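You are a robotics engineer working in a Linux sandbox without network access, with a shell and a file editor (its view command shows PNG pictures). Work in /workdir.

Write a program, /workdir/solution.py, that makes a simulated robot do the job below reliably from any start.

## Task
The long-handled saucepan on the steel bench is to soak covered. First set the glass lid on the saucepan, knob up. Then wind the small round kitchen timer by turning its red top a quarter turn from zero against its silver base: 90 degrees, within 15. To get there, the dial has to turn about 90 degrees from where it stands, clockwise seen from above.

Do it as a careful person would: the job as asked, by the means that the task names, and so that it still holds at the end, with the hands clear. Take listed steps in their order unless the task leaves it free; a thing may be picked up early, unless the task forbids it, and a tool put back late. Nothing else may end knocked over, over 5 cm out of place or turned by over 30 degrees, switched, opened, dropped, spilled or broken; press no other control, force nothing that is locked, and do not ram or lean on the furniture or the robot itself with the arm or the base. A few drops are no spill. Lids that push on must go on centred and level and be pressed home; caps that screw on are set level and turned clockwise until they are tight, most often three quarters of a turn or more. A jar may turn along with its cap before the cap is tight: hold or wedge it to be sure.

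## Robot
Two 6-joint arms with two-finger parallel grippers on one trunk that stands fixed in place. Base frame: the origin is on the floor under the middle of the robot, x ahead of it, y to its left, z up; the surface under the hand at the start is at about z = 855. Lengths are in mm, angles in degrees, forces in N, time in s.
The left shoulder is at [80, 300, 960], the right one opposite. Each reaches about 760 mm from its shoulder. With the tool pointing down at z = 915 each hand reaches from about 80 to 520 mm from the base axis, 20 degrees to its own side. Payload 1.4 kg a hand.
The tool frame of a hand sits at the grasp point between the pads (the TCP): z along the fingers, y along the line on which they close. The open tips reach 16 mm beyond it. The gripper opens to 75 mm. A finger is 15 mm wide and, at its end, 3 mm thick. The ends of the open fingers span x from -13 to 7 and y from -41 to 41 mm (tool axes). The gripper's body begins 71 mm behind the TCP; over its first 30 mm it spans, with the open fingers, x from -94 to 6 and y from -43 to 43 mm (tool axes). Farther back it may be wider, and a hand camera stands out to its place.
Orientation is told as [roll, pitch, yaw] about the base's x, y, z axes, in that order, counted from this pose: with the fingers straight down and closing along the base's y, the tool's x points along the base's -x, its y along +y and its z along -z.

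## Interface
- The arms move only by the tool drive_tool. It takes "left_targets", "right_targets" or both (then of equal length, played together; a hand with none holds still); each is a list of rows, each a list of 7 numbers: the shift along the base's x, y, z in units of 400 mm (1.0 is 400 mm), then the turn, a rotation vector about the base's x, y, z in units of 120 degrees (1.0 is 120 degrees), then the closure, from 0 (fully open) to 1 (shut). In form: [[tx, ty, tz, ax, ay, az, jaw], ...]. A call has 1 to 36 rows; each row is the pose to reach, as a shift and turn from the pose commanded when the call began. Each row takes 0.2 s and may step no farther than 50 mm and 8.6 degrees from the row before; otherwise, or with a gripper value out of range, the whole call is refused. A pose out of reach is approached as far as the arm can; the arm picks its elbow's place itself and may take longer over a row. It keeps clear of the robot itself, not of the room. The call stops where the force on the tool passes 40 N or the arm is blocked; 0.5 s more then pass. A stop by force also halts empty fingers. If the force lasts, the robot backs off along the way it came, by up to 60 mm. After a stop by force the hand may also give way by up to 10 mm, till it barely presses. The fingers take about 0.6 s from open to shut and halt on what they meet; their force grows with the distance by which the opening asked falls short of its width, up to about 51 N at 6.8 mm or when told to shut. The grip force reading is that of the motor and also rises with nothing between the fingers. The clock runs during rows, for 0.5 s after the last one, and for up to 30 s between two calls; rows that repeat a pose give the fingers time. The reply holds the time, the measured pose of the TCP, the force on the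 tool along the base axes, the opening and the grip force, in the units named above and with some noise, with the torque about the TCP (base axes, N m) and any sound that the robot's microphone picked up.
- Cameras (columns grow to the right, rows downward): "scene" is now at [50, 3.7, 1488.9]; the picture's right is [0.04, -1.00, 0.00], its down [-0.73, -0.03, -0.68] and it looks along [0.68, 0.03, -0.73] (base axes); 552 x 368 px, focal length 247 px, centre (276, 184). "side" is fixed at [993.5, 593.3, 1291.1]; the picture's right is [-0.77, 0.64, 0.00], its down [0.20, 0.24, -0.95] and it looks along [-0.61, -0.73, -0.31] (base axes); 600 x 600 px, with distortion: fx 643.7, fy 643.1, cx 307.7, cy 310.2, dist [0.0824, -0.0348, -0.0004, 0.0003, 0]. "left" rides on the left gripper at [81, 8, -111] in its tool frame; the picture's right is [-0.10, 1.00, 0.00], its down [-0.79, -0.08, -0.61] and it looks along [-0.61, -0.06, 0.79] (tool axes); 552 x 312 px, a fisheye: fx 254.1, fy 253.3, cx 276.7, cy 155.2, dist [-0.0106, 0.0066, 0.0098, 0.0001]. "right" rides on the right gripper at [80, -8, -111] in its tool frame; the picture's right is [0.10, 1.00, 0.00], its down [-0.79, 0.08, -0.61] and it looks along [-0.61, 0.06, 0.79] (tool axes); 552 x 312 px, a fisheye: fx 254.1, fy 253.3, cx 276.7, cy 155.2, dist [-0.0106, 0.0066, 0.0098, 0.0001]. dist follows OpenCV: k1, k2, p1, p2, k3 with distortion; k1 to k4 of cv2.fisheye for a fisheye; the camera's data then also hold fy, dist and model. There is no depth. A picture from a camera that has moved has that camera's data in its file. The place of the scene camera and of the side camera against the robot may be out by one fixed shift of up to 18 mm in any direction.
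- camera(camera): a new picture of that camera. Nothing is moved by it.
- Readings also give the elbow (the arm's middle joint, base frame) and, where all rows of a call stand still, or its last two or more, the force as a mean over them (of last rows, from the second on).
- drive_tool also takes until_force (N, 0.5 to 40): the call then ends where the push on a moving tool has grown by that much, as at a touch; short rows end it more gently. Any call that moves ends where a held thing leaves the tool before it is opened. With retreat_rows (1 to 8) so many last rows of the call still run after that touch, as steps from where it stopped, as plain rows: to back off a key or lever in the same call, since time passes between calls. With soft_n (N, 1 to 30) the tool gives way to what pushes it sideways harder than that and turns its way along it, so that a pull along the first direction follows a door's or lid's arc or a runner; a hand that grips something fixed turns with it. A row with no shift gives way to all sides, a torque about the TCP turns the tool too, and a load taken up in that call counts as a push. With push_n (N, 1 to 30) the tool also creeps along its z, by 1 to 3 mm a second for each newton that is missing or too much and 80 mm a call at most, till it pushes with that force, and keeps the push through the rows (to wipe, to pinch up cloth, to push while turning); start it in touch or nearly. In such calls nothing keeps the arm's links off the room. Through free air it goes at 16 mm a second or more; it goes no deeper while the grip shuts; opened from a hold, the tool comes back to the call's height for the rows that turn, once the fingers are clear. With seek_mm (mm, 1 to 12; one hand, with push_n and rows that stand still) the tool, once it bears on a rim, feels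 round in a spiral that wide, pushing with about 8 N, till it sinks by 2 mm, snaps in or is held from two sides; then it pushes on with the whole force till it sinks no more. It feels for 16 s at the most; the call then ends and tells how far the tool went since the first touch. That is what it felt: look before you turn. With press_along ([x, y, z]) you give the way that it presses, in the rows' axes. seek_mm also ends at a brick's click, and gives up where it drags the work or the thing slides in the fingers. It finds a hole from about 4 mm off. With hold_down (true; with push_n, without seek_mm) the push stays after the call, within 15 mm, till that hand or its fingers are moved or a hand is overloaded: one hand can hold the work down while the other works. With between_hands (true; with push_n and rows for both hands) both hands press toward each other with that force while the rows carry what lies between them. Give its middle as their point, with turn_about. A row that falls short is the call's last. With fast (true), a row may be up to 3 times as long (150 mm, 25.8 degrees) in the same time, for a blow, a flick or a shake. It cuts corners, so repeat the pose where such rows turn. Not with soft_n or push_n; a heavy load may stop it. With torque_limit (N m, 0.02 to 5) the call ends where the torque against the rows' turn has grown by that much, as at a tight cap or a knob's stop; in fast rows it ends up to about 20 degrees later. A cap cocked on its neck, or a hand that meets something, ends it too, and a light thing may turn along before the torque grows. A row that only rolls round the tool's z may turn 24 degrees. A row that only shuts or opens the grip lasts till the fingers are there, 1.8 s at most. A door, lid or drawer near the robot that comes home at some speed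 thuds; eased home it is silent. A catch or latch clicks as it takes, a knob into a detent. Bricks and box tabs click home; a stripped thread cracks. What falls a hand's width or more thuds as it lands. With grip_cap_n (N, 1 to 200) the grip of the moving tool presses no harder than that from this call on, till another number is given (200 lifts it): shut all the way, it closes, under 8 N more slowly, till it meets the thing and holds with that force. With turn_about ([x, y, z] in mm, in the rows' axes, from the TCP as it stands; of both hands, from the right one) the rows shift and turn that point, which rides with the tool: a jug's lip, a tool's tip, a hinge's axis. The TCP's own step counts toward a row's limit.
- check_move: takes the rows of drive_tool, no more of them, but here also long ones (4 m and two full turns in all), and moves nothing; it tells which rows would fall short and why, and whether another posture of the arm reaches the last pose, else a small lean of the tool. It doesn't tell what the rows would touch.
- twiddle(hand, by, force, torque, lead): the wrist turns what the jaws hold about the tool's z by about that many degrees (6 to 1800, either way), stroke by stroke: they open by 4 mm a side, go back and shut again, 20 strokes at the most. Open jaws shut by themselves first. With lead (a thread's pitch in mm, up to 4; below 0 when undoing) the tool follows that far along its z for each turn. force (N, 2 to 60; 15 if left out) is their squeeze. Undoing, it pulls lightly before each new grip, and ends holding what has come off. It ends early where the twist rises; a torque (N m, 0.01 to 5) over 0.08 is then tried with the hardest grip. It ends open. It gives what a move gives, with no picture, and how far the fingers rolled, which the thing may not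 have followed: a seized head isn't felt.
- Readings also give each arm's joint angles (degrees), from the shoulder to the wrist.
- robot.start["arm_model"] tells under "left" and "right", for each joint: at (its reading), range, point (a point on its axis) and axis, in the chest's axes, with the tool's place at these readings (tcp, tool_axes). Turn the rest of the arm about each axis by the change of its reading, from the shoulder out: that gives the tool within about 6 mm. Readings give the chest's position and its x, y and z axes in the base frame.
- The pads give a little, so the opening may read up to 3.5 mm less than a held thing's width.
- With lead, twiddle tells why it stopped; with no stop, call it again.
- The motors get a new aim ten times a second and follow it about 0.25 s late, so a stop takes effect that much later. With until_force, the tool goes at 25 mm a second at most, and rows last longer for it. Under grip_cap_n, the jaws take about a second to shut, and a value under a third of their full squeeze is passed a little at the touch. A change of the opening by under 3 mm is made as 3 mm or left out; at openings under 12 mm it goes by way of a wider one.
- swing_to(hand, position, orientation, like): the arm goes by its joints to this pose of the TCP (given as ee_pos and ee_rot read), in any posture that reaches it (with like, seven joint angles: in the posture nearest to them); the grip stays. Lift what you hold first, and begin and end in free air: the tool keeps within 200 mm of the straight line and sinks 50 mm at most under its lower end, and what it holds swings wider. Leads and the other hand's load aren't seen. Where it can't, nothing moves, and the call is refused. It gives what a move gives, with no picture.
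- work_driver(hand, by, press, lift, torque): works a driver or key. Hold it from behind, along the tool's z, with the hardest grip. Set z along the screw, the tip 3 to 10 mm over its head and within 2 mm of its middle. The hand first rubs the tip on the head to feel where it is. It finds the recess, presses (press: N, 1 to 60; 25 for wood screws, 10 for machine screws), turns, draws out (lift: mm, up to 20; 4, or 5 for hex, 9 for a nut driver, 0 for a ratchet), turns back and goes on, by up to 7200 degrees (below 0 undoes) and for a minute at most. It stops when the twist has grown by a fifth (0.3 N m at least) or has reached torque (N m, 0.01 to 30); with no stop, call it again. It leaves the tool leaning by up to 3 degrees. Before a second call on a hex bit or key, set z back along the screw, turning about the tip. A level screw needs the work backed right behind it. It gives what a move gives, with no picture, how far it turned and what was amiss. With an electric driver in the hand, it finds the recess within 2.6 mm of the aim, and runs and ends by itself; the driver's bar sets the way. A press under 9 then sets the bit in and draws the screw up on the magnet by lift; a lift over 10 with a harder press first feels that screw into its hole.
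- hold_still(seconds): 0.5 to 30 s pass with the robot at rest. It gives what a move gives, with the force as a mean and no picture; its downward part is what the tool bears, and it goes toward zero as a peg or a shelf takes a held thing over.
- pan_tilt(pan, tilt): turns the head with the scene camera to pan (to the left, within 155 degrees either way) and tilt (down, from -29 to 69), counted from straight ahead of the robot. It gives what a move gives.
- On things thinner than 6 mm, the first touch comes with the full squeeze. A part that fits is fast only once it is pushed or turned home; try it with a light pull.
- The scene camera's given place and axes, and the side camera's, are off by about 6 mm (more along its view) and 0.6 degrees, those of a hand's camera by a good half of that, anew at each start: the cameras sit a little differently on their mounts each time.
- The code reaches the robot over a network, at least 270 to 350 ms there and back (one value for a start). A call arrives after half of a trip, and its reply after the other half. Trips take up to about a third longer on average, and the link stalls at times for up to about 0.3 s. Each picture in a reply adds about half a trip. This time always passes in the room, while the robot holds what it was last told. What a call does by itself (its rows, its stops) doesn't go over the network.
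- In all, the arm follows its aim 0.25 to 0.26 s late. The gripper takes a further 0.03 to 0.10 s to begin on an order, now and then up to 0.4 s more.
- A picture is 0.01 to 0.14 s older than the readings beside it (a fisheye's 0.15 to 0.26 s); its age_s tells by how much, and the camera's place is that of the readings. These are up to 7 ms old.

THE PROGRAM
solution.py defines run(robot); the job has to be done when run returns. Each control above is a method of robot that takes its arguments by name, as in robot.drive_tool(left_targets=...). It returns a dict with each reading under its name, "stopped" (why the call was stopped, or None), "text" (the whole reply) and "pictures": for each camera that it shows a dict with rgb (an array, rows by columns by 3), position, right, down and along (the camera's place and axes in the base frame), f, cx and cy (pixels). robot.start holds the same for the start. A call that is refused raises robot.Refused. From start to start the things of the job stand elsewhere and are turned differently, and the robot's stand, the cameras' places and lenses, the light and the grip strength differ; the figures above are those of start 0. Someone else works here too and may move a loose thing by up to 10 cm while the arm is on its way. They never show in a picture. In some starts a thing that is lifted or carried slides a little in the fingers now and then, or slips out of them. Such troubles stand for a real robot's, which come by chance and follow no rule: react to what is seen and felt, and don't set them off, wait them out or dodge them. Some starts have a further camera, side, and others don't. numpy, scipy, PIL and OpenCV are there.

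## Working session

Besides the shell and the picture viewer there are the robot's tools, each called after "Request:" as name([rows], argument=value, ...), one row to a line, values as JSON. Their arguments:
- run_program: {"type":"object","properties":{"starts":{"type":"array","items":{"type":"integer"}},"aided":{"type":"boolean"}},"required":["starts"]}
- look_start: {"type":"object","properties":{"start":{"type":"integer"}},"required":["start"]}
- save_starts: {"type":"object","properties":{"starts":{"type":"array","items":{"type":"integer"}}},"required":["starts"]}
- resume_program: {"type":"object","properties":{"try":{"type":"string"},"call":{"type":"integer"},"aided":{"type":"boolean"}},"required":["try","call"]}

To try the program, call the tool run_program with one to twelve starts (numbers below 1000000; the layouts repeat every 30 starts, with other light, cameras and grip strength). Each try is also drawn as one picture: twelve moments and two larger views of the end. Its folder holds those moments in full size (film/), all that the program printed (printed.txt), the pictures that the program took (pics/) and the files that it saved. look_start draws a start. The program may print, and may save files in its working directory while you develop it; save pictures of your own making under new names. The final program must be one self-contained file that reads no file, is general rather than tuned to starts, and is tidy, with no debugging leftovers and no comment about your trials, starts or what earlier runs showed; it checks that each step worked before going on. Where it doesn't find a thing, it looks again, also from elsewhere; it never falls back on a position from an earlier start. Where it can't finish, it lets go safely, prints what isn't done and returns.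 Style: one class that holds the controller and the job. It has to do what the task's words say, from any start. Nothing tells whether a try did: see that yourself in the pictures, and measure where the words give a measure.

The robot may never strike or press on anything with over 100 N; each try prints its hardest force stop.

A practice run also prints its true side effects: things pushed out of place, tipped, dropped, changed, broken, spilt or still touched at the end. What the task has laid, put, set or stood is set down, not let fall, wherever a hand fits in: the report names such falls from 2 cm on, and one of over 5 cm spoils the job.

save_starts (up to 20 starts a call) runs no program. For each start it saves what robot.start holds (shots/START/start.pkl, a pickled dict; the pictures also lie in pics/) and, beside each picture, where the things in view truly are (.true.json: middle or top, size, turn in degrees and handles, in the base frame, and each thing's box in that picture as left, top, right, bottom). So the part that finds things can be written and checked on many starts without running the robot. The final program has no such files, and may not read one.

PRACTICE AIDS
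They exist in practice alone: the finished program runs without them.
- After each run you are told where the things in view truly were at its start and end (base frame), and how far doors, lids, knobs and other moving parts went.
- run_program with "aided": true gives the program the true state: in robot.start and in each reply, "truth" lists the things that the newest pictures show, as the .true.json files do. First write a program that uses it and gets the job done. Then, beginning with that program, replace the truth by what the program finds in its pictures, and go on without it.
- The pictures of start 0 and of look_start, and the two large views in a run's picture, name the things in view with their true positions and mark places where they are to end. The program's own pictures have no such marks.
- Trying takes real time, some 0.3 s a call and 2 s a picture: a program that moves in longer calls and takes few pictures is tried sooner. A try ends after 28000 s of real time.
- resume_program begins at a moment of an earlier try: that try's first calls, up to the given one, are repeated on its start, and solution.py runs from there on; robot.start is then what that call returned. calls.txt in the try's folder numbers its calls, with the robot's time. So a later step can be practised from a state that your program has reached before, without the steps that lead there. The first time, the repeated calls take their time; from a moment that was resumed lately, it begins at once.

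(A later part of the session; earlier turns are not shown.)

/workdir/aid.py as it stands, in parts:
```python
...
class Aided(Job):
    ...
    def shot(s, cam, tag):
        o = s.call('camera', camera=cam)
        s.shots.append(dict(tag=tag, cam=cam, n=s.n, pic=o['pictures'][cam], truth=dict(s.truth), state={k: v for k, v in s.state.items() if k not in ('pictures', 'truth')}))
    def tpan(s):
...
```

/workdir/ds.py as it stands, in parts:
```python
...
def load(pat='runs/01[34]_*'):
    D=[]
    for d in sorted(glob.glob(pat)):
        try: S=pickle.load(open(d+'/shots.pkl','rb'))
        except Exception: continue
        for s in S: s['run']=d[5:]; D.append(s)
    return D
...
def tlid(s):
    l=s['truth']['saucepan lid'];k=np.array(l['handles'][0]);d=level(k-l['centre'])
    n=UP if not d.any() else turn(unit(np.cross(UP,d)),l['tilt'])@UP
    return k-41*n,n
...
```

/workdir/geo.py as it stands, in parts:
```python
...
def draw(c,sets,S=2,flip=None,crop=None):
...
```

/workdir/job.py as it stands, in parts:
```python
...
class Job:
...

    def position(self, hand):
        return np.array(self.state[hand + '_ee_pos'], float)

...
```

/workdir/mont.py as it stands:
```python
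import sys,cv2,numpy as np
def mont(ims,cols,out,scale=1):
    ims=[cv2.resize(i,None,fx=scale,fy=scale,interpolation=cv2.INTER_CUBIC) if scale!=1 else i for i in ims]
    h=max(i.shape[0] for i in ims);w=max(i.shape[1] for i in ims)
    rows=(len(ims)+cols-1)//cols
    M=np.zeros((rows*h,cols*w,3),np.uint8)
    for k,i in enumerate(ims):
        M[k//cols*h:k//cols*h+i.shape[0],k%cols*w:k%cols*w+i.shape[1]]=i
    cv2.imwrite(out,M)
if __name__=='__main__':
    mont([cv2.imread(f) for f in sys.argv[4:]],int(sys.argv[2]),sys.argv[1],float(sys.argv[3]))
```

View /workdir/v/a.png

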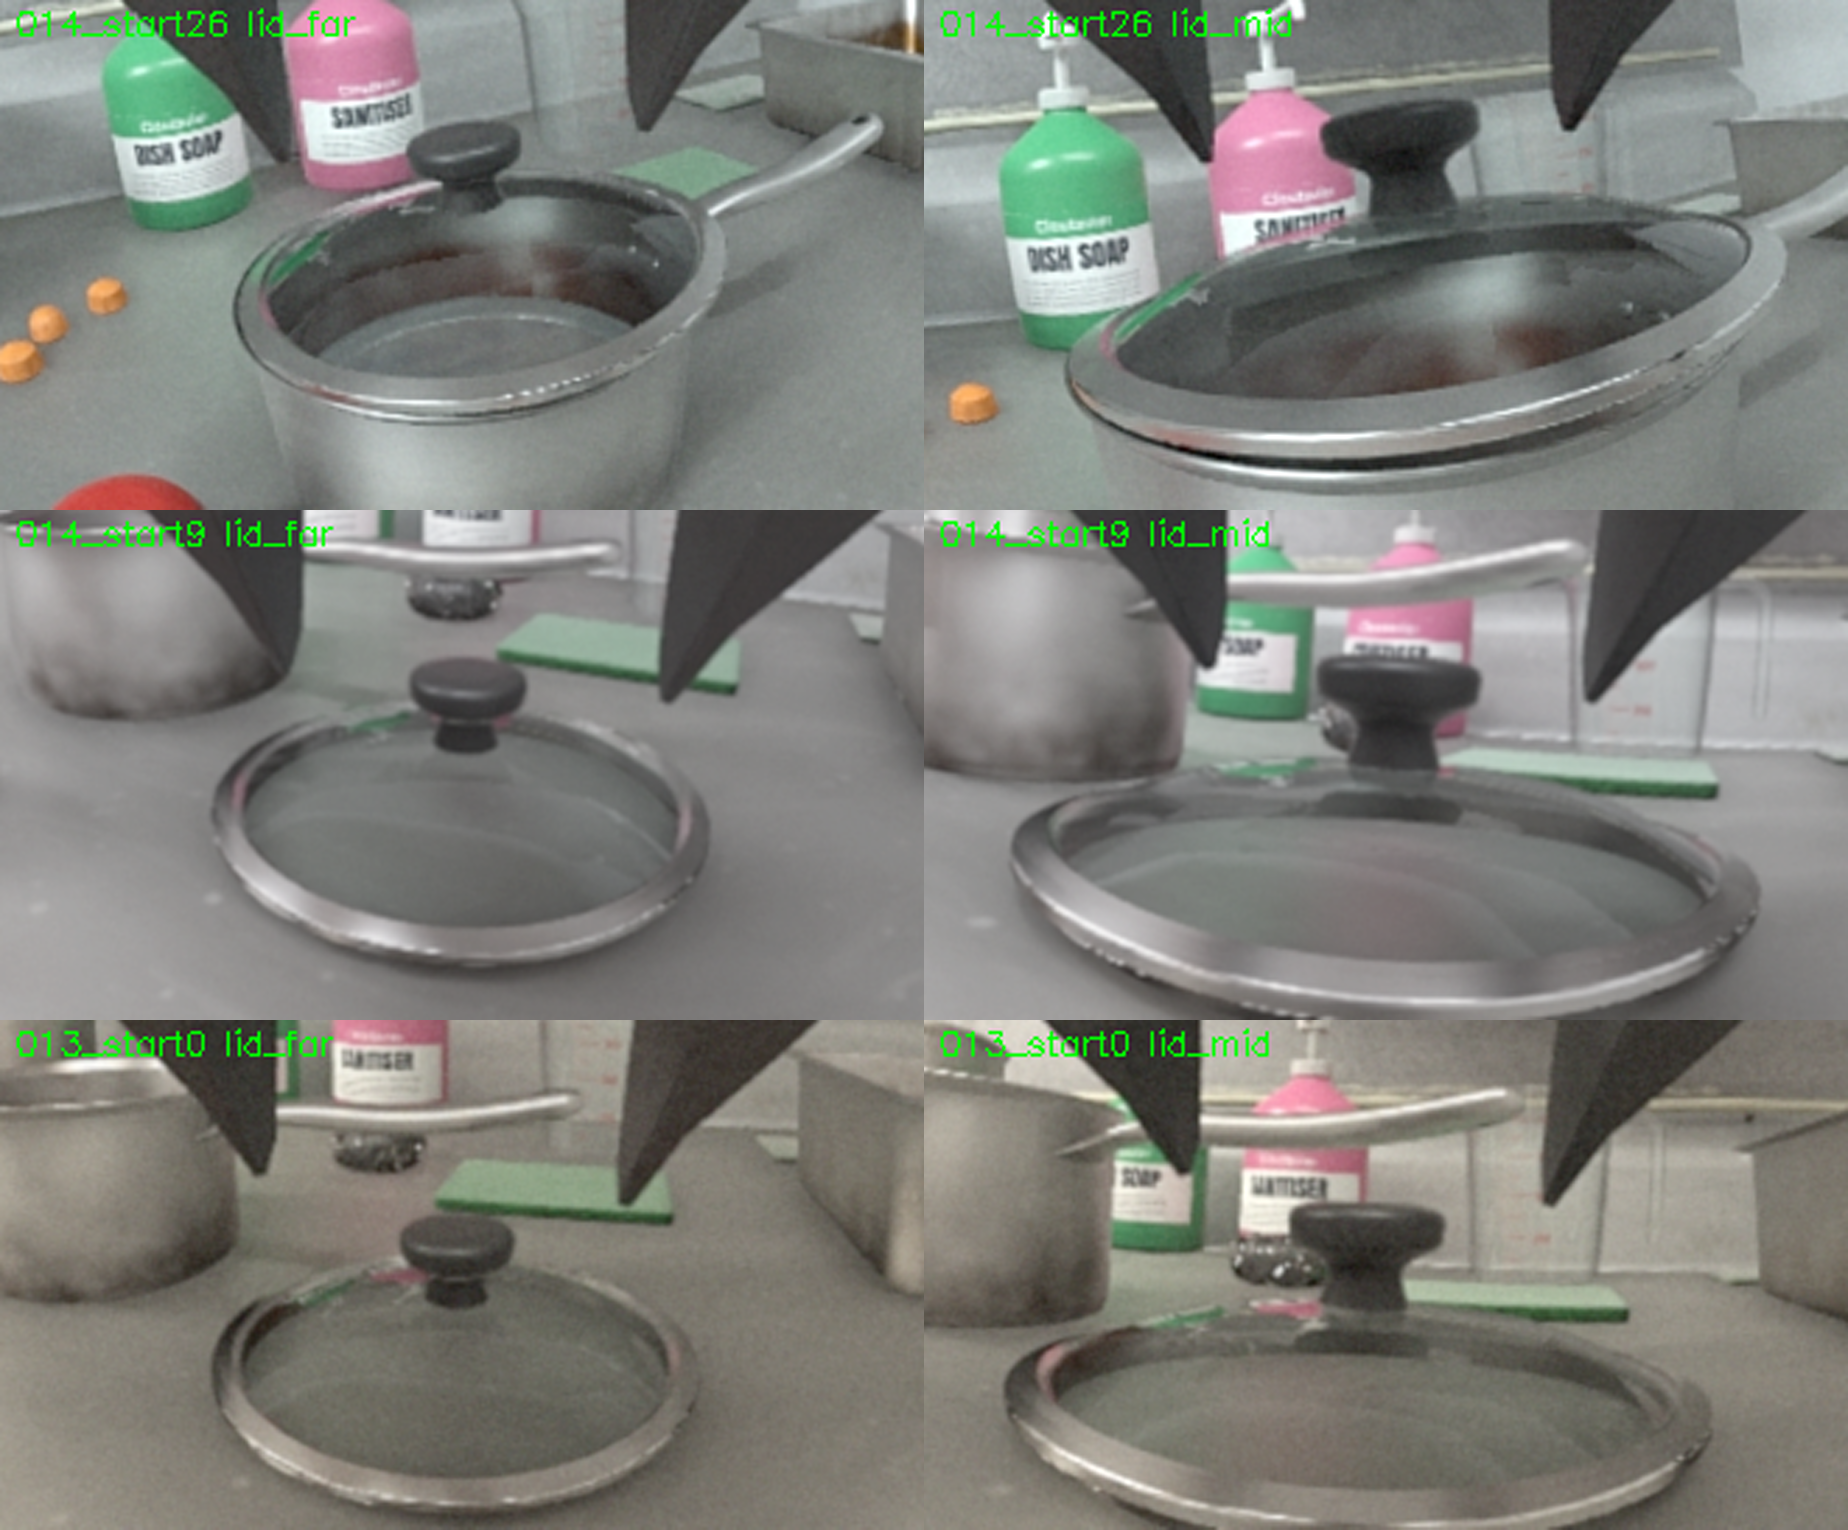

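View /workdir/v/b.png

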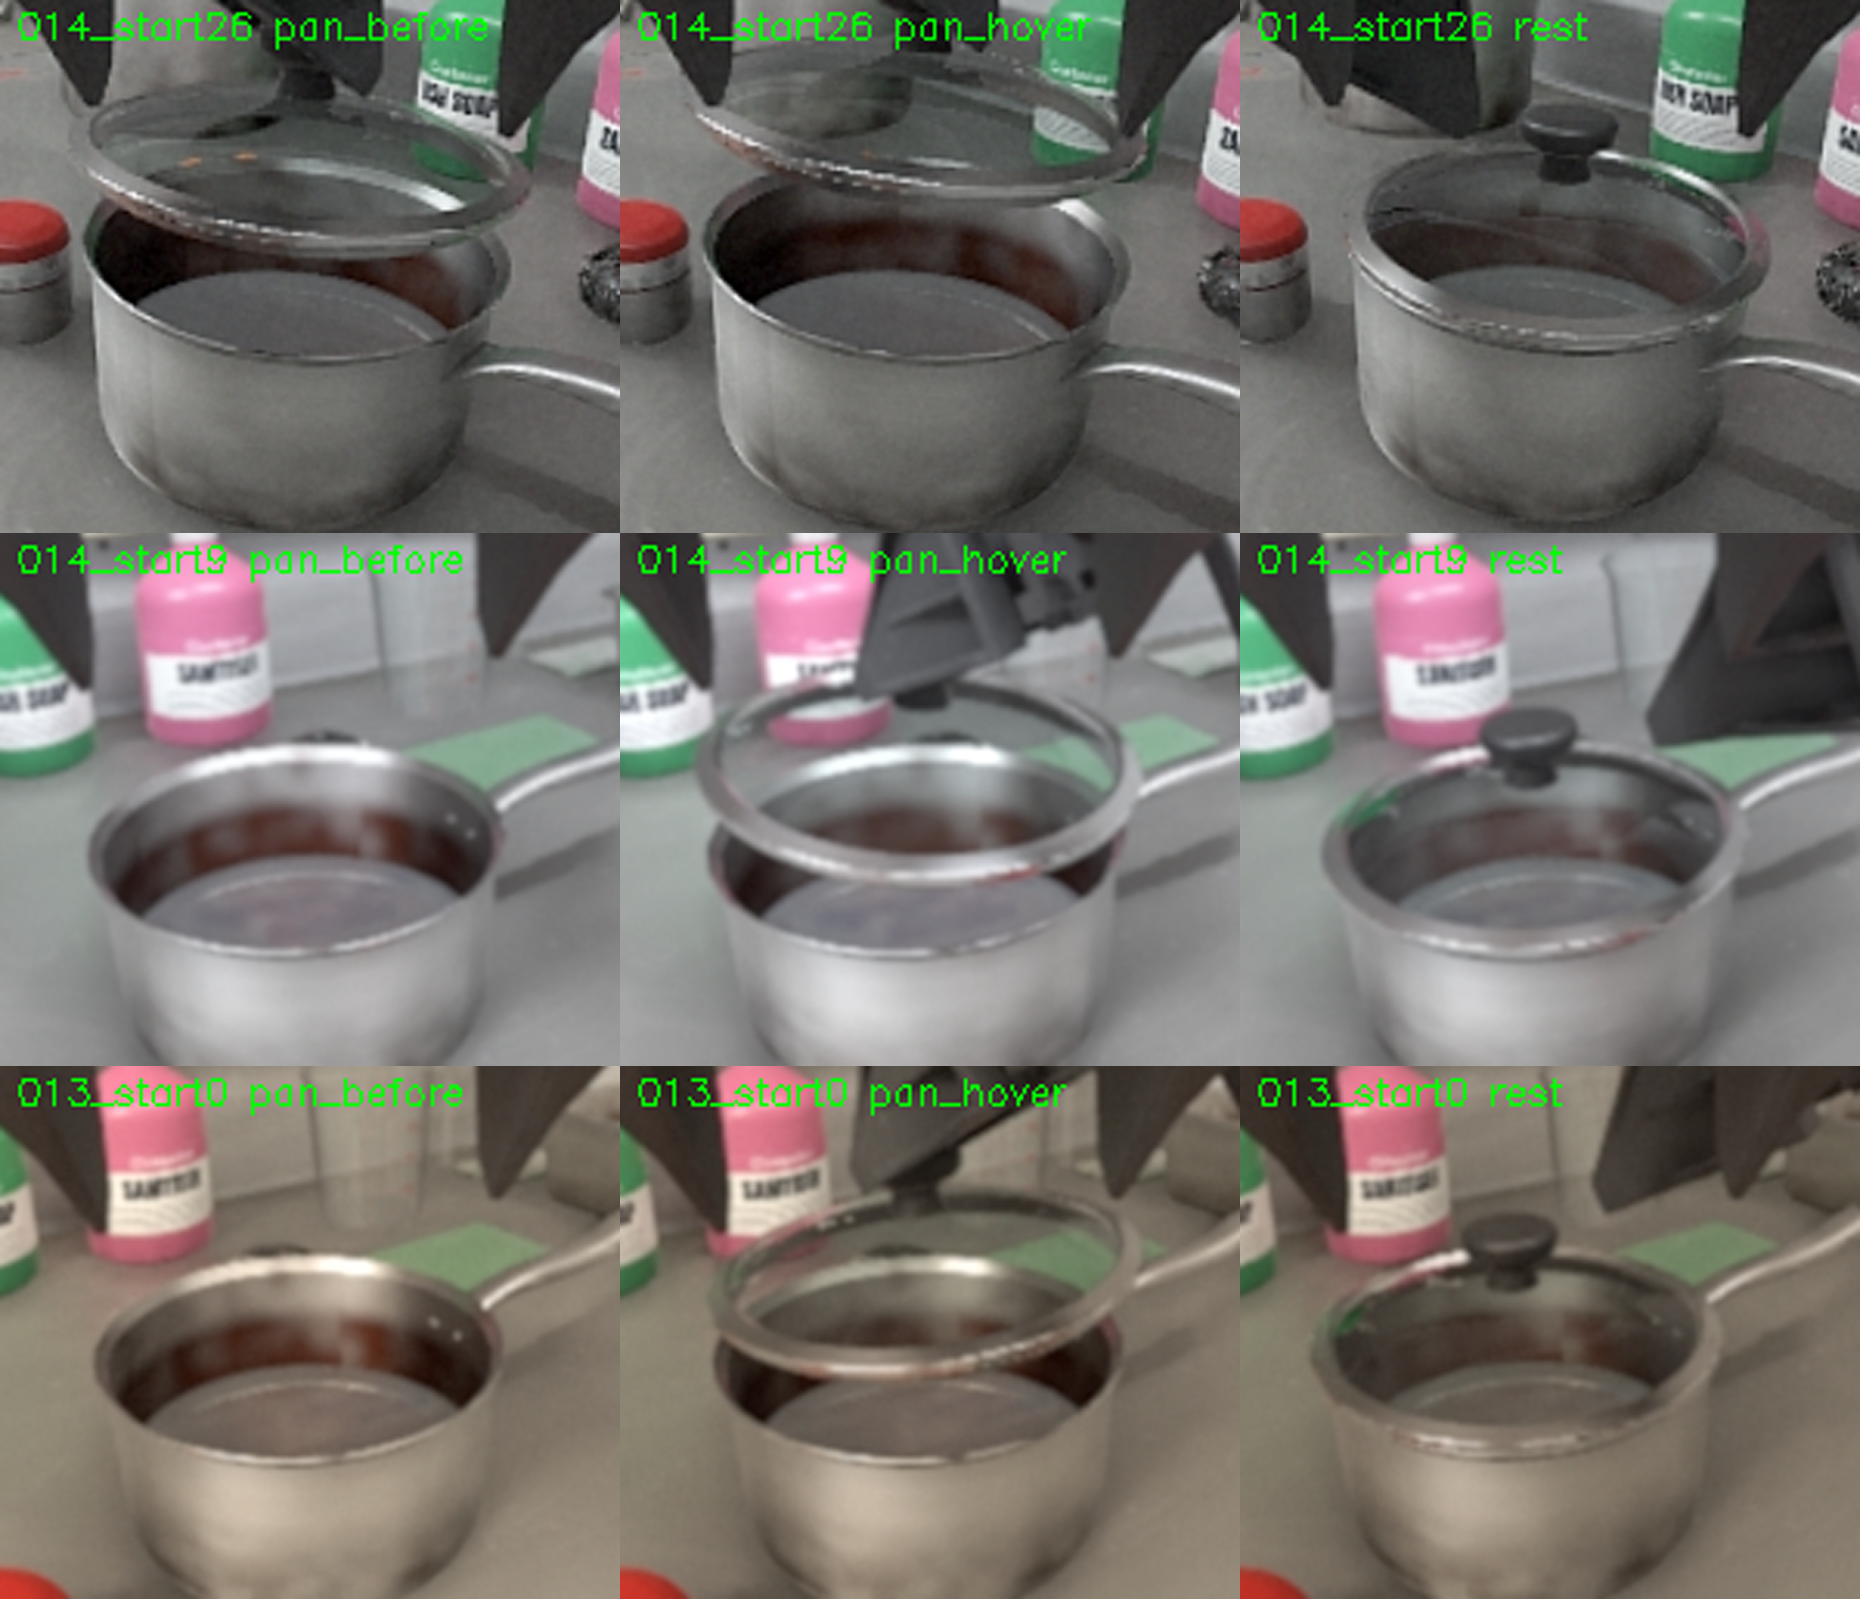

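```bash
cd /workdir; cat > vis.py <<'E'
import cv2
import numpy as np
from scipy.spatial.transform import Rotation
UP = np.array([0., 0., 1.])
def unit(v):
    return v / (np.linalg.norm(v, axis=-1, keepdims=True) + 1e-12)

def project(view, points):
    q = (points - view['position']) @ np.array([view['right'], view['down'], view['along']]).T
    radius = np.hypot(q[..., 0], q[..., 1]) + 1e-9
    if view.get('model') == 'fisheye':
        bearing = np.arctan2(radius, q[..., 2])
        scale = bearing * np.polyval([*view['dist'][::-1], 1], bearing ** 2) / radius
    else:
        scale = 1 / np.maximum(q[..., 2], 1)
    return q[..., :2] * scale[..., None] * [view['f'], view.get('fy', view['f'])] + [view['cx'], view['cy']]

def brightness(view):
    return np.sqrt(view['rgb'].mean(axis=2, dtype=np.float32) + 4)

def edges(image, floor=2.0):
    image = cv2.GaussianBlur(cv2.resize(image, None, fx=2, fy=2, interpolation=cv2.INTER_CUBIC), (0, 0), 1.5)
    gy, gx = np.gradient(image)
    size = np.hypot(gx, gy) + 1e-9
    c, s = gx / size, gy / size
    v, u = np.indices(size.shape, dtype=np.float32)
    crest = (size >= cv2.remap(size, u + c, v + s, cv2.INTER_LINEAR)) & (size > cv2.remap(size, u - c, v - s, cv2.INTER_LINEAR))
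    weight = crest * size ** 2 / (size ** 2 + (floor * np.median(size)) ** 2)
    return weight[..., None] * np.dstack([c, s, c * c - s * s, 2 * c * s])

def soften(field, blur):
    return cv2.GaussianBlur(field, (0, 0), 2 * blur) * (5 * blur)

def support(view, field, points, sides, polarity):
    pixels = project(view, points)
    c, s = np.moveaxis(unit(project(view, points + sides) - pixels), -1, 0)
    found = cv2.remap(field, (2 * pixels + 0.5).astype(np.float32), None, cv2.INTER_LINEAR)
    along = found[..., 2] * (c * c - s * s) + found[..., 3] * 2 * c * s
    signed = found[..., 0] * c + found[..., 1] * s
    return along * (1 - abs(polarity)) + signed * polarity

def trace(shape, eye):
    """Edge points of a round thing, with its axis along z and the eye at (x, 0, z)."""
    pieces = []
    for part, polarity, weight in shape:
        if np.ndim(part) == 1:
            r, z, first, last = part
            spans = [((r, z, np.radians(first)), (r, z, np.radians(last)))]
        else:
            spans, corner = [], None
            for (r, z), (r1, z1) in zip(part, part[1:]):
                grazing = (r - (r - r1) * (eye[2] - z) / max(z1 - z, 1e-3)) / eye[0]
                bearing = np.arccos(np.clip(grazing, -1, 1))
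                if corner is not None and bearing > corner:
                    spans.append(((r, z, corner), (r, z, bearing)))
                if abs(grazing) < 1:
                    spans.append(((r, z, bearing), (r1, z1, bearing)))
                corner = bearing
        for a, b in spans:
            length = np.hypot(np.hypot(b[0] - a[0], b[1] - a[1]), a[0] * (b[2] - a[2]))
            r, z, bearing = np.linspace(a, b, 2 + int(length / (2 + a[0] / 18))).T
            line = np.c_[r * np.cos(bearing), r * np.sin(bearing), z]
            points = (line[1:] + line[:-1]) / 2
            sides = unit(np.cross(np.diff(line, axis=0), eye - points))
            pieces.append(np.c_[points, sides, np.full(len(points), polarity), np.full(len(points), weight * length / len(points))])
    half = np.vstack(pieces)
    both = np.vstack([half, half * [1, -1, 1, 1, -1, 1, 1, 1]])
    return both[:, :3], both[:, 3:6], both[:, 6], both[:, 7] / both[:, 7].sum()

def frame(view, centre, axis):
    y = unit(np.cross(axis, view['position'] - centre))
    return np.array([np.cross(y, axis), y, axis])

def search(rate, field, spread, blurs, count=3000):
    rng = np.random.default_rng(0)
    trials = rng.normal(size=(count, len(spread)))
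    for blur in blurs:
        soft = soften(field, blur)
        scores = rate(soft, trials * spread) - 0.004 * (trials ** 2).sum(axis=1)
        best = trials[np.argsort(-scores)[:40]]
        a, b, c = best[rng.integers(len(best), size=(3, 600))]
        trials = np.vstack([best, a + 0.6 * (b - c) + 0.02 * blur * rng.normal(size=a.shape)])
    return best[0] * spread, scores.max()

BLURS = (4, 4, 3, 3, 2, 2, 1.5, 1.5, 1, 1, 1, 0.8, 0.8, 0.8)
def fit(view, field, shape, centre, axis, spread, tilt, blurs=BLURS, count=3000):
    axes = frame(view, centre, axis)
    points, sides, polarity, weight = trace(shape, axes @ (view['position'] - centre))
    points, sides = points @ axes, sides @ axes
    def tip(poses):
        return Rotation.from_rotvec(poses[..., 3:] @ axes[:2], degrees=True).as_matrix()
    def rate(soft, poses):
        placed = points @ tip(poses).transpose(0, 2, 1) + (centre + poses[:, None, :3])
        return support(view, soft, placed, sides, polarity) @ weight
    pose, score = search(rate, field, np.r_[np.ones(3) * spread, tilt, tilt], blurs, count)
    return centre + pose[:3], tip(pose) @ axis, score

def show(view, items, S=3, box=None, gamma=.75):
    im = cv2.resize(np.ascontiguousarray((255*(view['rgb'][..., ::-1]/255.)**gamma).astype('uint8')), None, fx=S, fy=S, interpolation=cv2.INTER_CUBIC)
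    cols = [(0, 255, 0), (255, 255, 0), (0, 255, 255), (255, 0, 255)]; U=[]
    for k, (shape, c, a) in enumerate(items):
        ax = frame(view, c, a); P = trace(shape, ax @ (view['position'] - c))[0] @ ax + c
        uv = project(view, P); U.append(uv)
        for u in (uv + .5) * S - .5:
            if np.all(np.abs(u) < 1e4): cv2.circle(im, (int(round(u[0])), int(round(u[1]))), 1, cols[k % 4], -1)
    if box:
        U=np.vstack(U); m=((U.min(0)+U.max(0))/2*S); w,h=int(box[0]*S),int(box[1]*S)
        x=int(np.clip(m[0]-w/2,0,im.shape[1]-w)); y=int(np.clip(m[1]-h/2,0,im.shape[0]-h)); im=im[y:y+h,x:x+w]
    if view.get('model') == 'fisheye': im = im[::-1, ::-1]
    return im.copy()
E
cat > f1.py <<'E'
from ds import *
from vis import *
from scipy.optimize import minimize
np.set_printoptions(precision=2,suppress=True,linewidth=200)
V=[]
for st in range(30):
    S=pickle.load(open(f'shots/{st}/start.pkl','rb'))
    for h in ['left','right']:
        c=dict(S['pictures'][h]);p=np.array(S[h+'_ee_pos']);R=Rotation.from_euler('xyz',S[h+'_ee_rot'],degrees=True).as_matrix()@np.diag([-1.,1,-1])
        c['position']=R.T@(np.array(c['position'])-p)
        for k in('right','down','along'):c[k]=R.T@np.array(c[k])
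        V.append((st,h,c,edges(brightness(c))))
for h in ['left','right']:
    P=np.array([v[2]['position'] for v in V if v[1]==h]);print(h,P.mean(0),P.std(0))
    P=np.array([v[2]['along'] for v in V if v[1]==h]);print(h,P.mean(0),P.std(0)*57)
pickle.dump([v[:3] for v in V],open('v/fing.pkl','wb'))
c=V[0][2]
f=V[0][3];i=np.clip(np.hypot(f[...,0],f[...,1])*255,0,255).astype('uint8')[::-1,::-1]
cv2.imwrite('v/a.png',i)
E
python3 f1.py
```

```text
left [  80.36    7.86 -111.21] [0.86 0.47 0.41]
left [-0.61 -0.06  0.79] [0.04 0.05 0.03]
right [  80.35   -7.75 -110.19] [0.75 0.81 0.2 ]
right [-0.61  0.06  0.79] [0.04 0.06 0.03]
```

View /workdir/v/a.png

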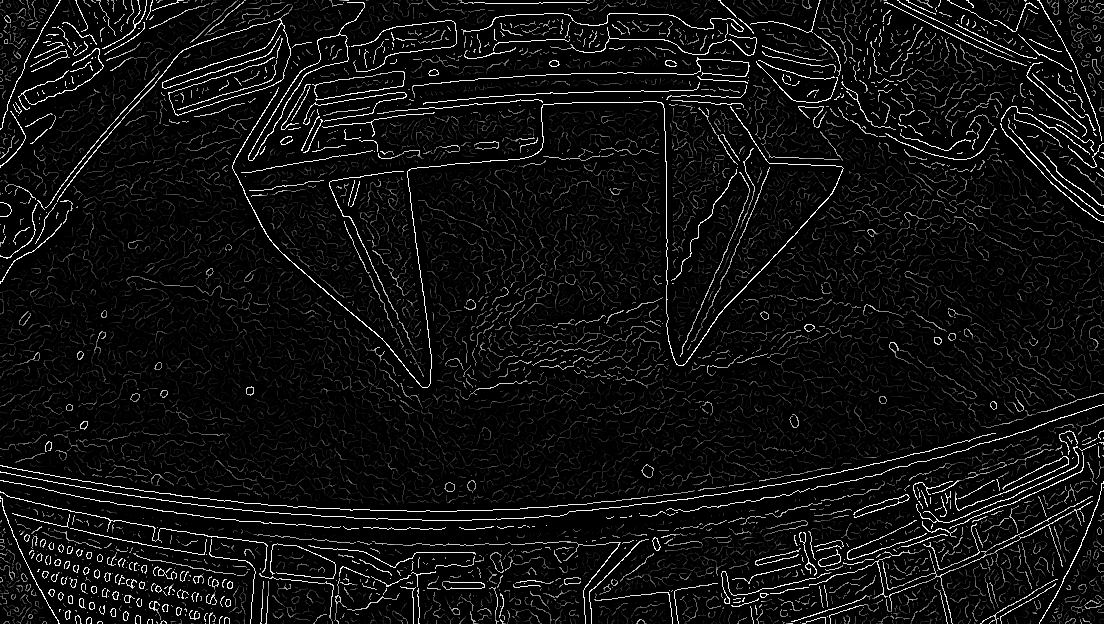

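```bash
cd /workdir; cat > f2.py <<'E'
from ds import *
from vis import *
from scipy.optimize import minimize
np.set_printoptions(precision=2,suppress=True,linewidth=200)
V=pickle.load(open('v/fing.pkl','rb'))
def model(q,eye):
    poly=np.array([[q[0],37.5,-40],[q[1],37.5,12],[q[2],37.5,16],[7,q[3],16],[7,q[4],q[5]],[7,q[6],-25]])
    P=[];S=[]
    for m in (1,-1):
        for a,b in zip(poly[:-1]*[1,m,1],poly[1:]*[1,m,1]):
            n=max(2,int(np.linalg.norm(b-a)/2.5)); n={0:12,1:4,2:1,3:8,4:8}[len(P)%5]
            p=a+(b-a)*((np.arange(n)+.5)/n)[:,None];P.append(p);S.append(m*unit(np.cross(b-a,eye-p)))
    return np.vstack(P),np.vstack(S)
q=np.array([-45,-11,6,40,44,-3,62.])
F=[edges(brightness(v[2])) for v in V]
F=[f[200:520,300:820].copy() for f in F]
for v in V: v[2]['cx']-=150;v[2]['cy']-=100
for it in range(4):
    T=[];sc=[]
    for (st,h,c),f in zip(V,F):
        P,S=model(q,c['position'])
        if it==0 and st==0: print('sign',support(c,soften(f,4),P[None],S,np.ones(len(P))).mean())
        t,s=search(lambda soft,t:support(c,soft,P+t[:,None],S,-.5*np.ones(len(P))*SG).mean(1),f,np.full(3,4.),(3,2,2,1.5,1,1,.8,.8),800) if (SG:=-1) else 0
        T.append(t);sc.append(s)
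    T=np.array(T);print(it,'mean',T.mean(0),'std',T.std(0),'score',np.mean(sc),np.min(sc))
    Sf=[soften(f,[2,1.2,.8,.8][it]) for f in F]
    T0=T-T.mean(0)
    def cost(x):
        tot=0
        for (st,h,c),f,t in zip(V,Sf,T):
            P,S=model(x,c['position']);tot+=support(c,f,(P+t)[None],S,.5*np.ones(len(P))).mean()
        return -tot/60
    r=minimize(cost,q,method='Nelder-Mead',options=dict(initial_simplex=np.vstack([q,q+2*np.eye(7)]),maxfev=300));q=r.x;print(q,r.fun)
print(T[::2].mean(0),T[1::2].mean(0)); print(np.c_[T,sc][:12])
L=[]
for k in range(6):
    c=dict(V[k][2]);c['cx']+=150;c['cy']+=100
    from geo import draw
    L.append(draw(c,[model(q,c['position'])[0]+T[k]],S=3,crop=(150,100,400,260)))
mont(L,2,'v/a.png')
E
time python3 f2.py
```

```text
sign -0.7801384683112477
sign -0.4283374437813263
0 mean [-4.97  0.33 -4.14] std [3.47 3.6  2.74] score 0.06803679332232916 0.03028408597367678
[-45.33  -5.69  14.42  41.07  41.42  10.16  43.77] -0.22840567062661174
1 mean [-9.22 -1.25 -1.64] std [3.71 2.92 3.76] score 0.23224318900980914 0.12094722341181341
[-45.62  -5.19  13.07  41.34  41.3   12.59  43.5 ] -0.2854579474904363
2 mean [-9.93 -1.62 -1.09] std [4.   2.81 4.26] score 0.2554253582902978 0.13887484875470127
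[-45.62  -5.07  12.92  41.37  41.28  13.7   43.43] -0.2942330275103008
3 mean [-10.32  -1.83  -0.75] std [4.04 2.82 4.26] score 0.261669879708352 0.14350496955288095
[-45.75  -4.62  12.81  41.36  41.27  14.17  43.45] -0.30118813393546984
[-10.47  -2.15  -0.19] [-10.17  -1.51  -1.32]
[[ -9.67  -1.76   4.46   0.25]
 [-15.16   2.49   1.93   0.26]
 [-12.85  -1.59  -0.55   0.3 ]
 [-10.64  -7.41   0.28   0.25]
 [ -5.43   1.04  -1.56   0.3 ]
 [-10.43  -0.87  -7.41   0.29]
 [ -3.04  -2.01  -4.37   0.31]
 [-10.71   0.39 -10.6    0.24]
 [-10.12  -5.47  -3.48   0.2 ]
 [-13.18  -1.63   3.61   0.23]
 [ -7.86  -1.09   0.08   0.29]
 [-12.99  -5.73  -3.35   0.3 ]]
real	0m52.698s
user	0m49.197s
sys	0m0.851s
```

View /workdir/v/a.png

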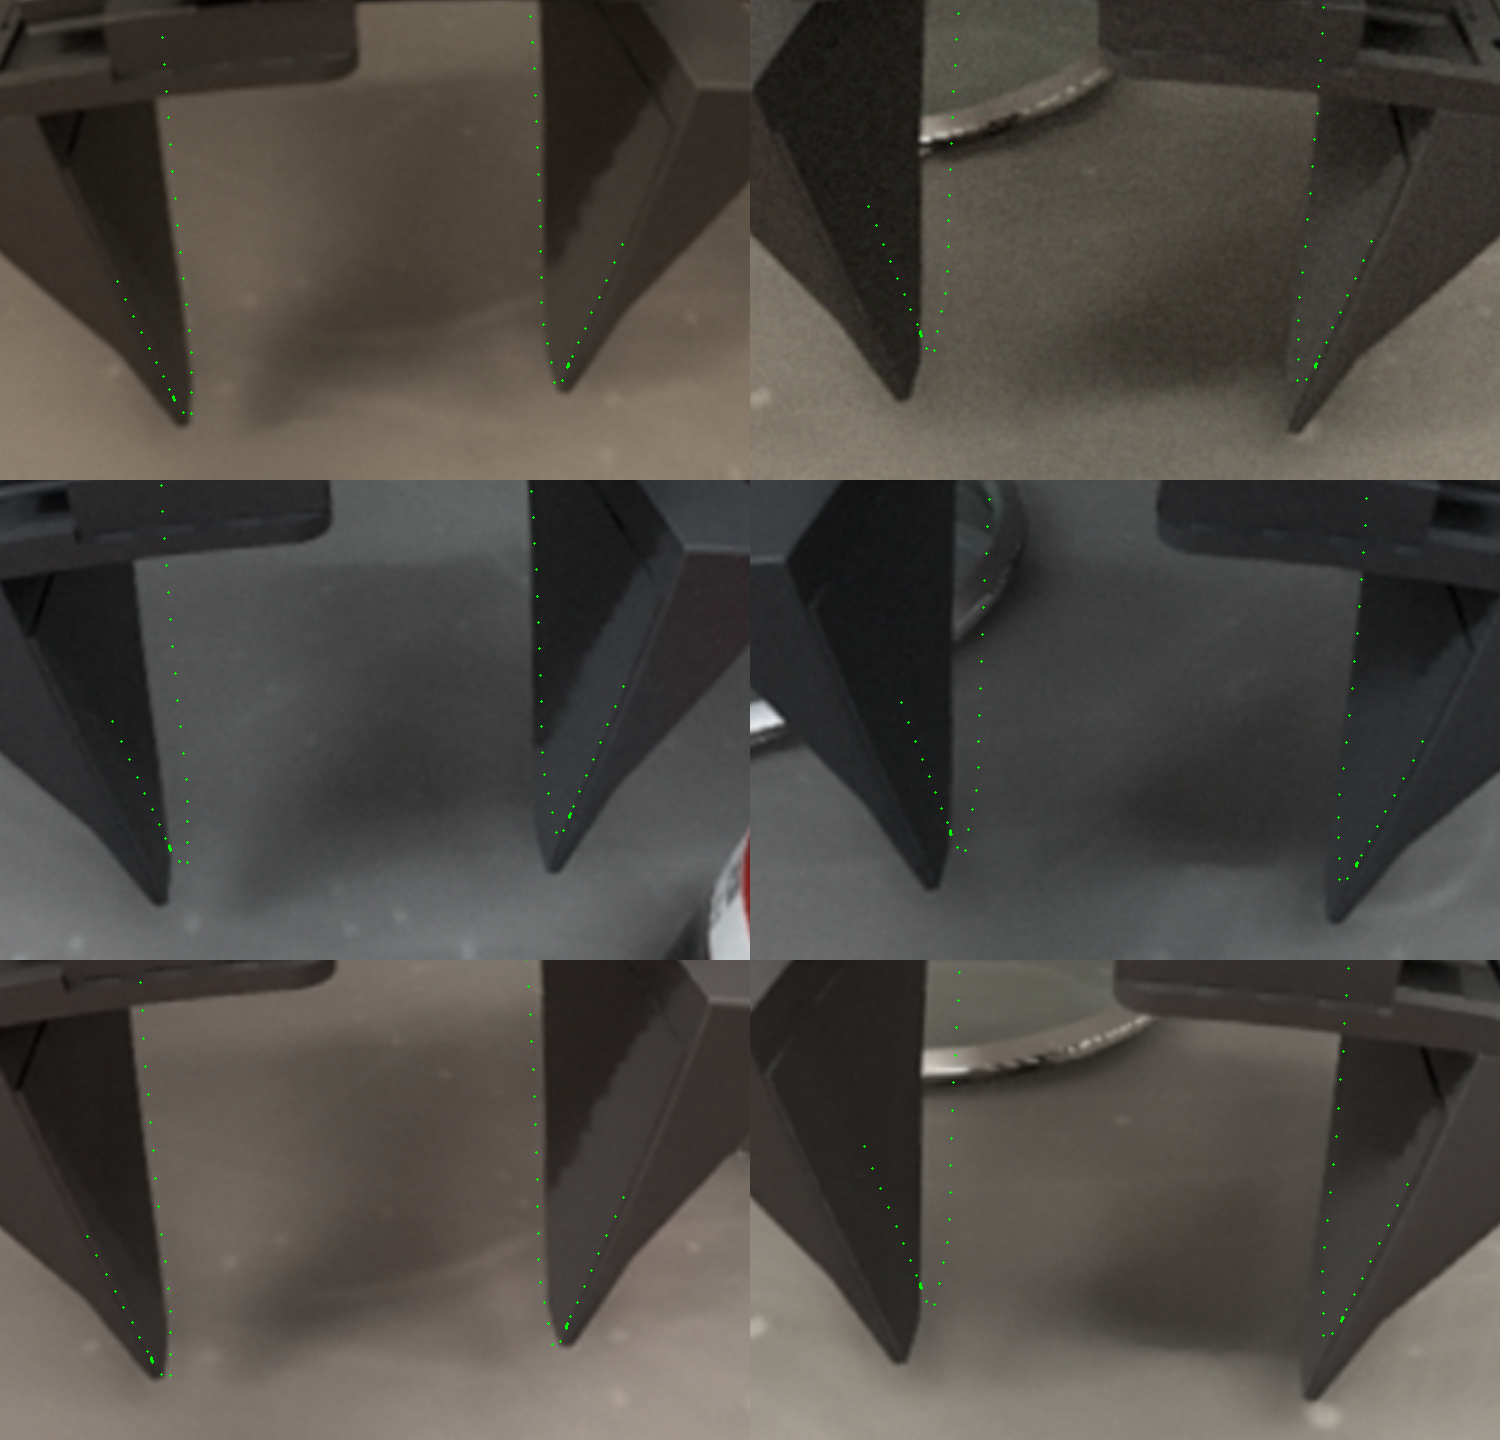

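```bash
cd /workdir; sed -i 's/S.append(m\*unit/S.append(-m*unit/' f2.py; time python3 f2.py
```

```text
sign 0.7801081707898735
sign 0.42830591192938017
0 mean [-0.56 -0.43 -1.59] std [3.27 2.1  3.59] score 0.5694932841476035 0.4852773073516667
[-44.53  -9.23   7.83  40.39  45.24 -10.61  51.11] -0.9232550663177636
1 mean [-0.9  -0.43 -0.83] std [3.27 2.11 3.58] score 0.8496628260915953 0.6420532578199536
[-43.31  -9.71   7.16  40.39  45.03 -10.08  51.18] -0.9163472465232658
2 mean [-0.97 -0.42 -0.54] std [3.26 2.11 3.54] score 0.8616414604896064 0.6504702650100835
[-43.36  -9.21   7.1   40.39  45.03 -10.08  51.11] -0.8708314171616619
3 mean [-1.01 -0.42 -0.36] std [3.27 2.1  3.54] score 0.8654171407972765 0.6590259058907645
[-43.25  -8.99   6.97  40.4   45.02 -10.11  51.08] -0.8733641657298921
[-1.64 -0.06 -0.16] [-0.38 -0.78 -0.57]
[[-3.03 -1.43  3.43  0.93]
 [ 0.6   5.24  2.41  0.79]
 [-0.57  2.35  0.21  0.91]
 [ 2.97 -4.18 -0.36  0.86]
 [ 0.99  1.05 -5.67  0.96]
 [ 5.03  2.63 -3.93  0.83]
 [ 2.79 -1.65 -3.16  0.88]
 [-5.14 -0.96 -0.69  0.88]
 [-1.8  -1.1  -3.05  0.92]
 [-6.83 -2.69  3.3   0.88]
 [-1.89 -0.92  1.87  0.9 ]
 [ 2.45 -1.66  3.06  0.86]]
real	0m52.779s
user	0m49.328s
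sys	0m0.815s
```

View /workdir/v/a.png

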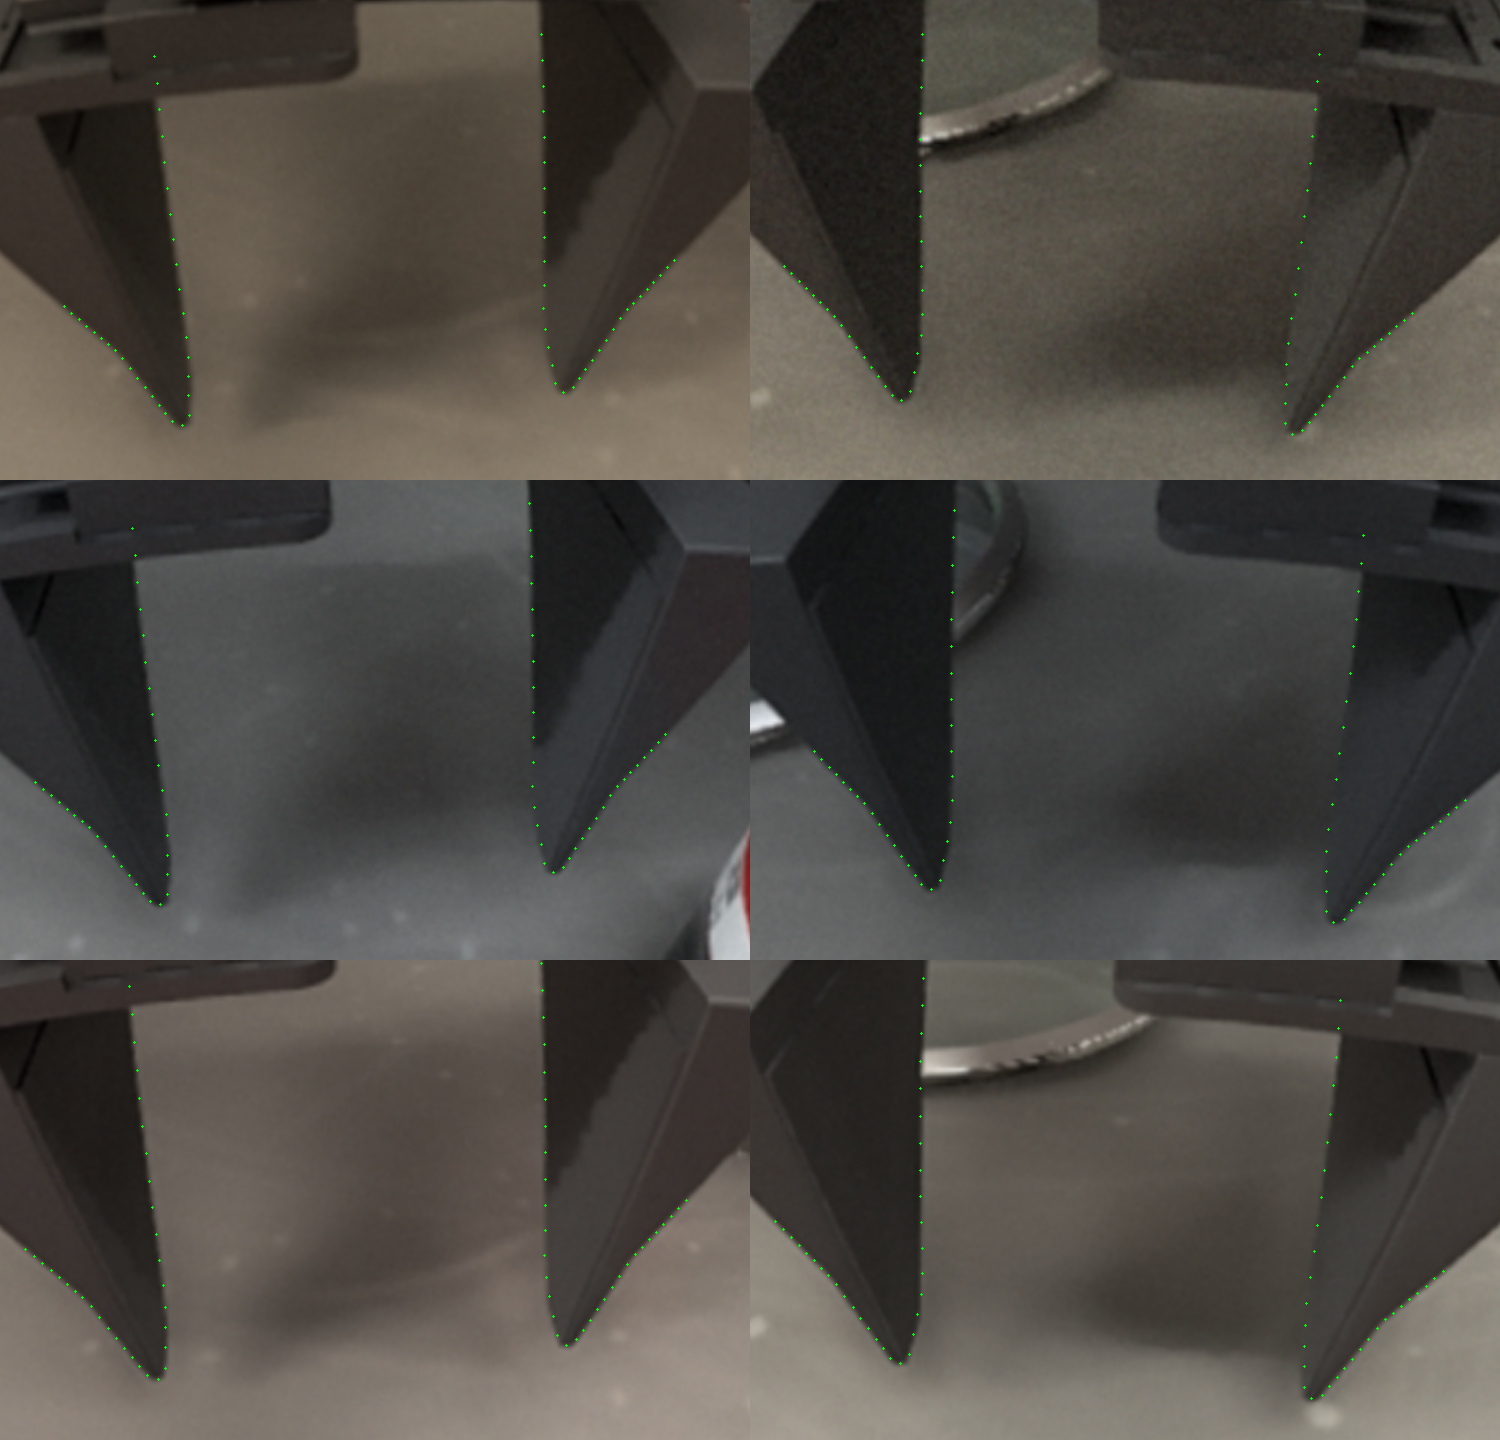

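```bash
cd /workdir; cat >> vis.py <<'E'

FINGER = np.array([(-37, 37.5, -30), (-9.5, 37.5, 12), (6.5, 37.5, 16), (6.5, 40.4, 16), (6.5, 45, -10), (6.5, 51, -25)])
def mount_error(view, tcp, axes):
    line = np.array([np.interp(np.arange(0, 5.01, 0.125), range(6), column) for column in FINGER.T]).T
    points, sides = [], []
    for mirror in (1, -1):
        edge = tcp + line * [1, mirror, 1] @ axes.T
        points.append((edge[1:] + edge[:-1]) / 2)
        sides.append(mirror * unit(np.cross(view['position'] - edge[1:], np.diff(edge, axis=0))))
    points, sides = np.vstack(points), np.vstack(sides)
    def rate(soft, shifts):
        return support(view, soft, points + shifts[:, None] @ axes.T, sides, 0.5).mean(axis=1)
    return search(rate, edges(brightness(view)), np.full(3, 4.), (3, 2, 2, 1.5, 1, 1, 0.8, 0.8), 800)
E
cat > f3.py <<'E'
from ds import *
from vis import mount_error
np.set_printoptions(precision=1,suppress=True,linewidth=200)
D=load();M={}
for r in sorted({s['run'] for s in D}):
    st=int(r.split('start')[1]);S=pickle.load(open(f'shots/{st}/start.pkl','rb'))
    for h in['left','right']:
        p,R=pose({'state':S},h);t,sc=mount_error(S['pictures'][h],p,R);M[r,h]=t
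        o=[r,h,R.T@(S['pictures'][h]['position']-p),t,round(sc,2)]
        for s in [s for s in D if s['run']==r and s['cam']==h and s['tag'] in('pan_first','lid_far','timer_far','foot_45')][:2]:
            p,R=pose(s,h);t2,sc=mount_error(s['pic'],p,R);o+=['|',R.T@(s['pic']['position']-p),t2,round(sc,2)]
        if st<5:print(*o)
for s in D:
    if s['cam']!='scene':
        s['pic']['position']=s['pic']['position']-pose(s,s['cam'])[1]@M[s['run'],s['cam']]
pickle.dump(D,open('v/D.pkl','wb'))
E
python3 f3.py
```

```text
013_start0 left [  80.1    7.6 -111.6] [-2.6 -1.4  3.6] 0.87 | [  79.4    7.7 -110.9] [-3.2 -1.1  3.9] 0.84 | [  79.7    7.4 -110.9] [-3.2 -1.5  4.1] 0.84
013_start0 right [  80.2   -6.8 -110.1] [1.1 5.2 2.4] 0.75 | [  80.3   -7.2 -110. ] [1.2 5.1 2.1] 0.82 | [  80.9   -7.6 -109.8] [1.7 4.5 2.1] 0.68
013_start1 left [  81.     7.8 -111.1] [-0.1  2.3  0.4] 0.87 | [  80.7    7.5 -111.4] [-0.6  2.  -0. ] 0.85 | [  80.8    7.4 -111.6] [-0.4  2.1 -0.3] 0.89
013_start1 right [  79.8   -8.7 -110.3] [ 3.3 -4.1  0.1] 0.85 | [  80.5   -9.  -110.1] [ 4.2 -4.5 -0.8] 0.9 | [  81.2   -8.2 -111.4] [ 4.9 -3.6 -2.2] 0.71
013_start2 left [  80.2    7.6 -111.2] [ 1.4  1.  -5.5] 0.89 | [  79.5    7.7 -110.7] [ 0.7  1.2 -5.3] 0.84 | [  79.8    7.5 -111.1] [ 0.9  1.1 -5.5] 0.87
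013_start2 right [  80.3   -7.  -110.4] [ 5.5  2.7 -3.6] 0.78 | [  80.7   -7.2 -109.8] [ 5.7  2.7 -3.1] 0.85 | [  80.8   -7.5 -110.1] [ 5.4  2.3 -2.5] 0.67
013_start3 left [  80.7    6.9 -111.4] [ 3.3 -1.7 -3.1] 0.88 | [  79.8    6.6 -111.2] [ 2.4 -1.9 -2.7] 0.83 | [  79.8    7.4 -111.2] [ 2.6 -1.4 -3.2] 0.83
013_start3 right [  79.2   -7.3 -109.9] [-4.6 -0.9 -0.7] 0.85 | [  80.    -7.9 -109. ] [-3.7 -1.3 -0.4] 0.79 | [  79.9   -8.1 -109.4] [-3.7 -1.4 -0.7] 0.76
013_start4 left [  80.     7.4 -111.4] [-1.3 -1.1 -3. ] 0.87 | [  79.4    7.4 -110.7] [-2.  -0.9 -2.4] 0.82 | [  79.2    7.6 -111. ] [-2.  -0.8 -2.7] 0.85
013_start4 right [  79.8   -6.6 -110.1] [-6.4 -2.7  3.8] 0.85 | [  80.6   -6.9 -109.5] [-5.6 -2.8  4. ] 0.82 | [  81.    -7.5 -109.4] [-5.1 -3.3  4. ] 0.65
```

```bash
cd /workdir; cat > l1.py <<'E'
from ds import *
from vis import *
import time
np.set_printoptions(precision=1,suppress=True,linewidth=200)
D=pickle.load(open('v/D.pkl','rb'))
KN=[(11.5,21),(10,29),(12,33),(19.5,38.5),(20,43),(17,46.5),(0,47)]
LID=[((78,4,0,110),.3,1),((90,-1,0,120),0,.7),(KN,.6,2.5)]
L=[];t0=time.time();R=[]
for s in D:
    if s['tag'] in('lid_far','lid_mid','lid_near','rest'):
        c,n=tlid(s);v=s['pic']
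        c2,n2,sc=fit(v,edges(brightness(v)),LID,c,n,12,4)
        R.append((s,c2,n2))
        i=show(v,[(LID,c2,n2)],S=2,box=(240,170));cv2.putText(i,'%s %s %.2f'%(s['run'][4:],s['tag'],sc),(5,15),0,.5,(0,255,0),1);L.append(i)
print(len(L),time.time()-t0)
pickle.dump(R,open('v/lidfits.pkl','wb'))
mont(L[:20],4,'v/a.png')
E
python3 l1.py
```

```text
83 45.159430503845215
```

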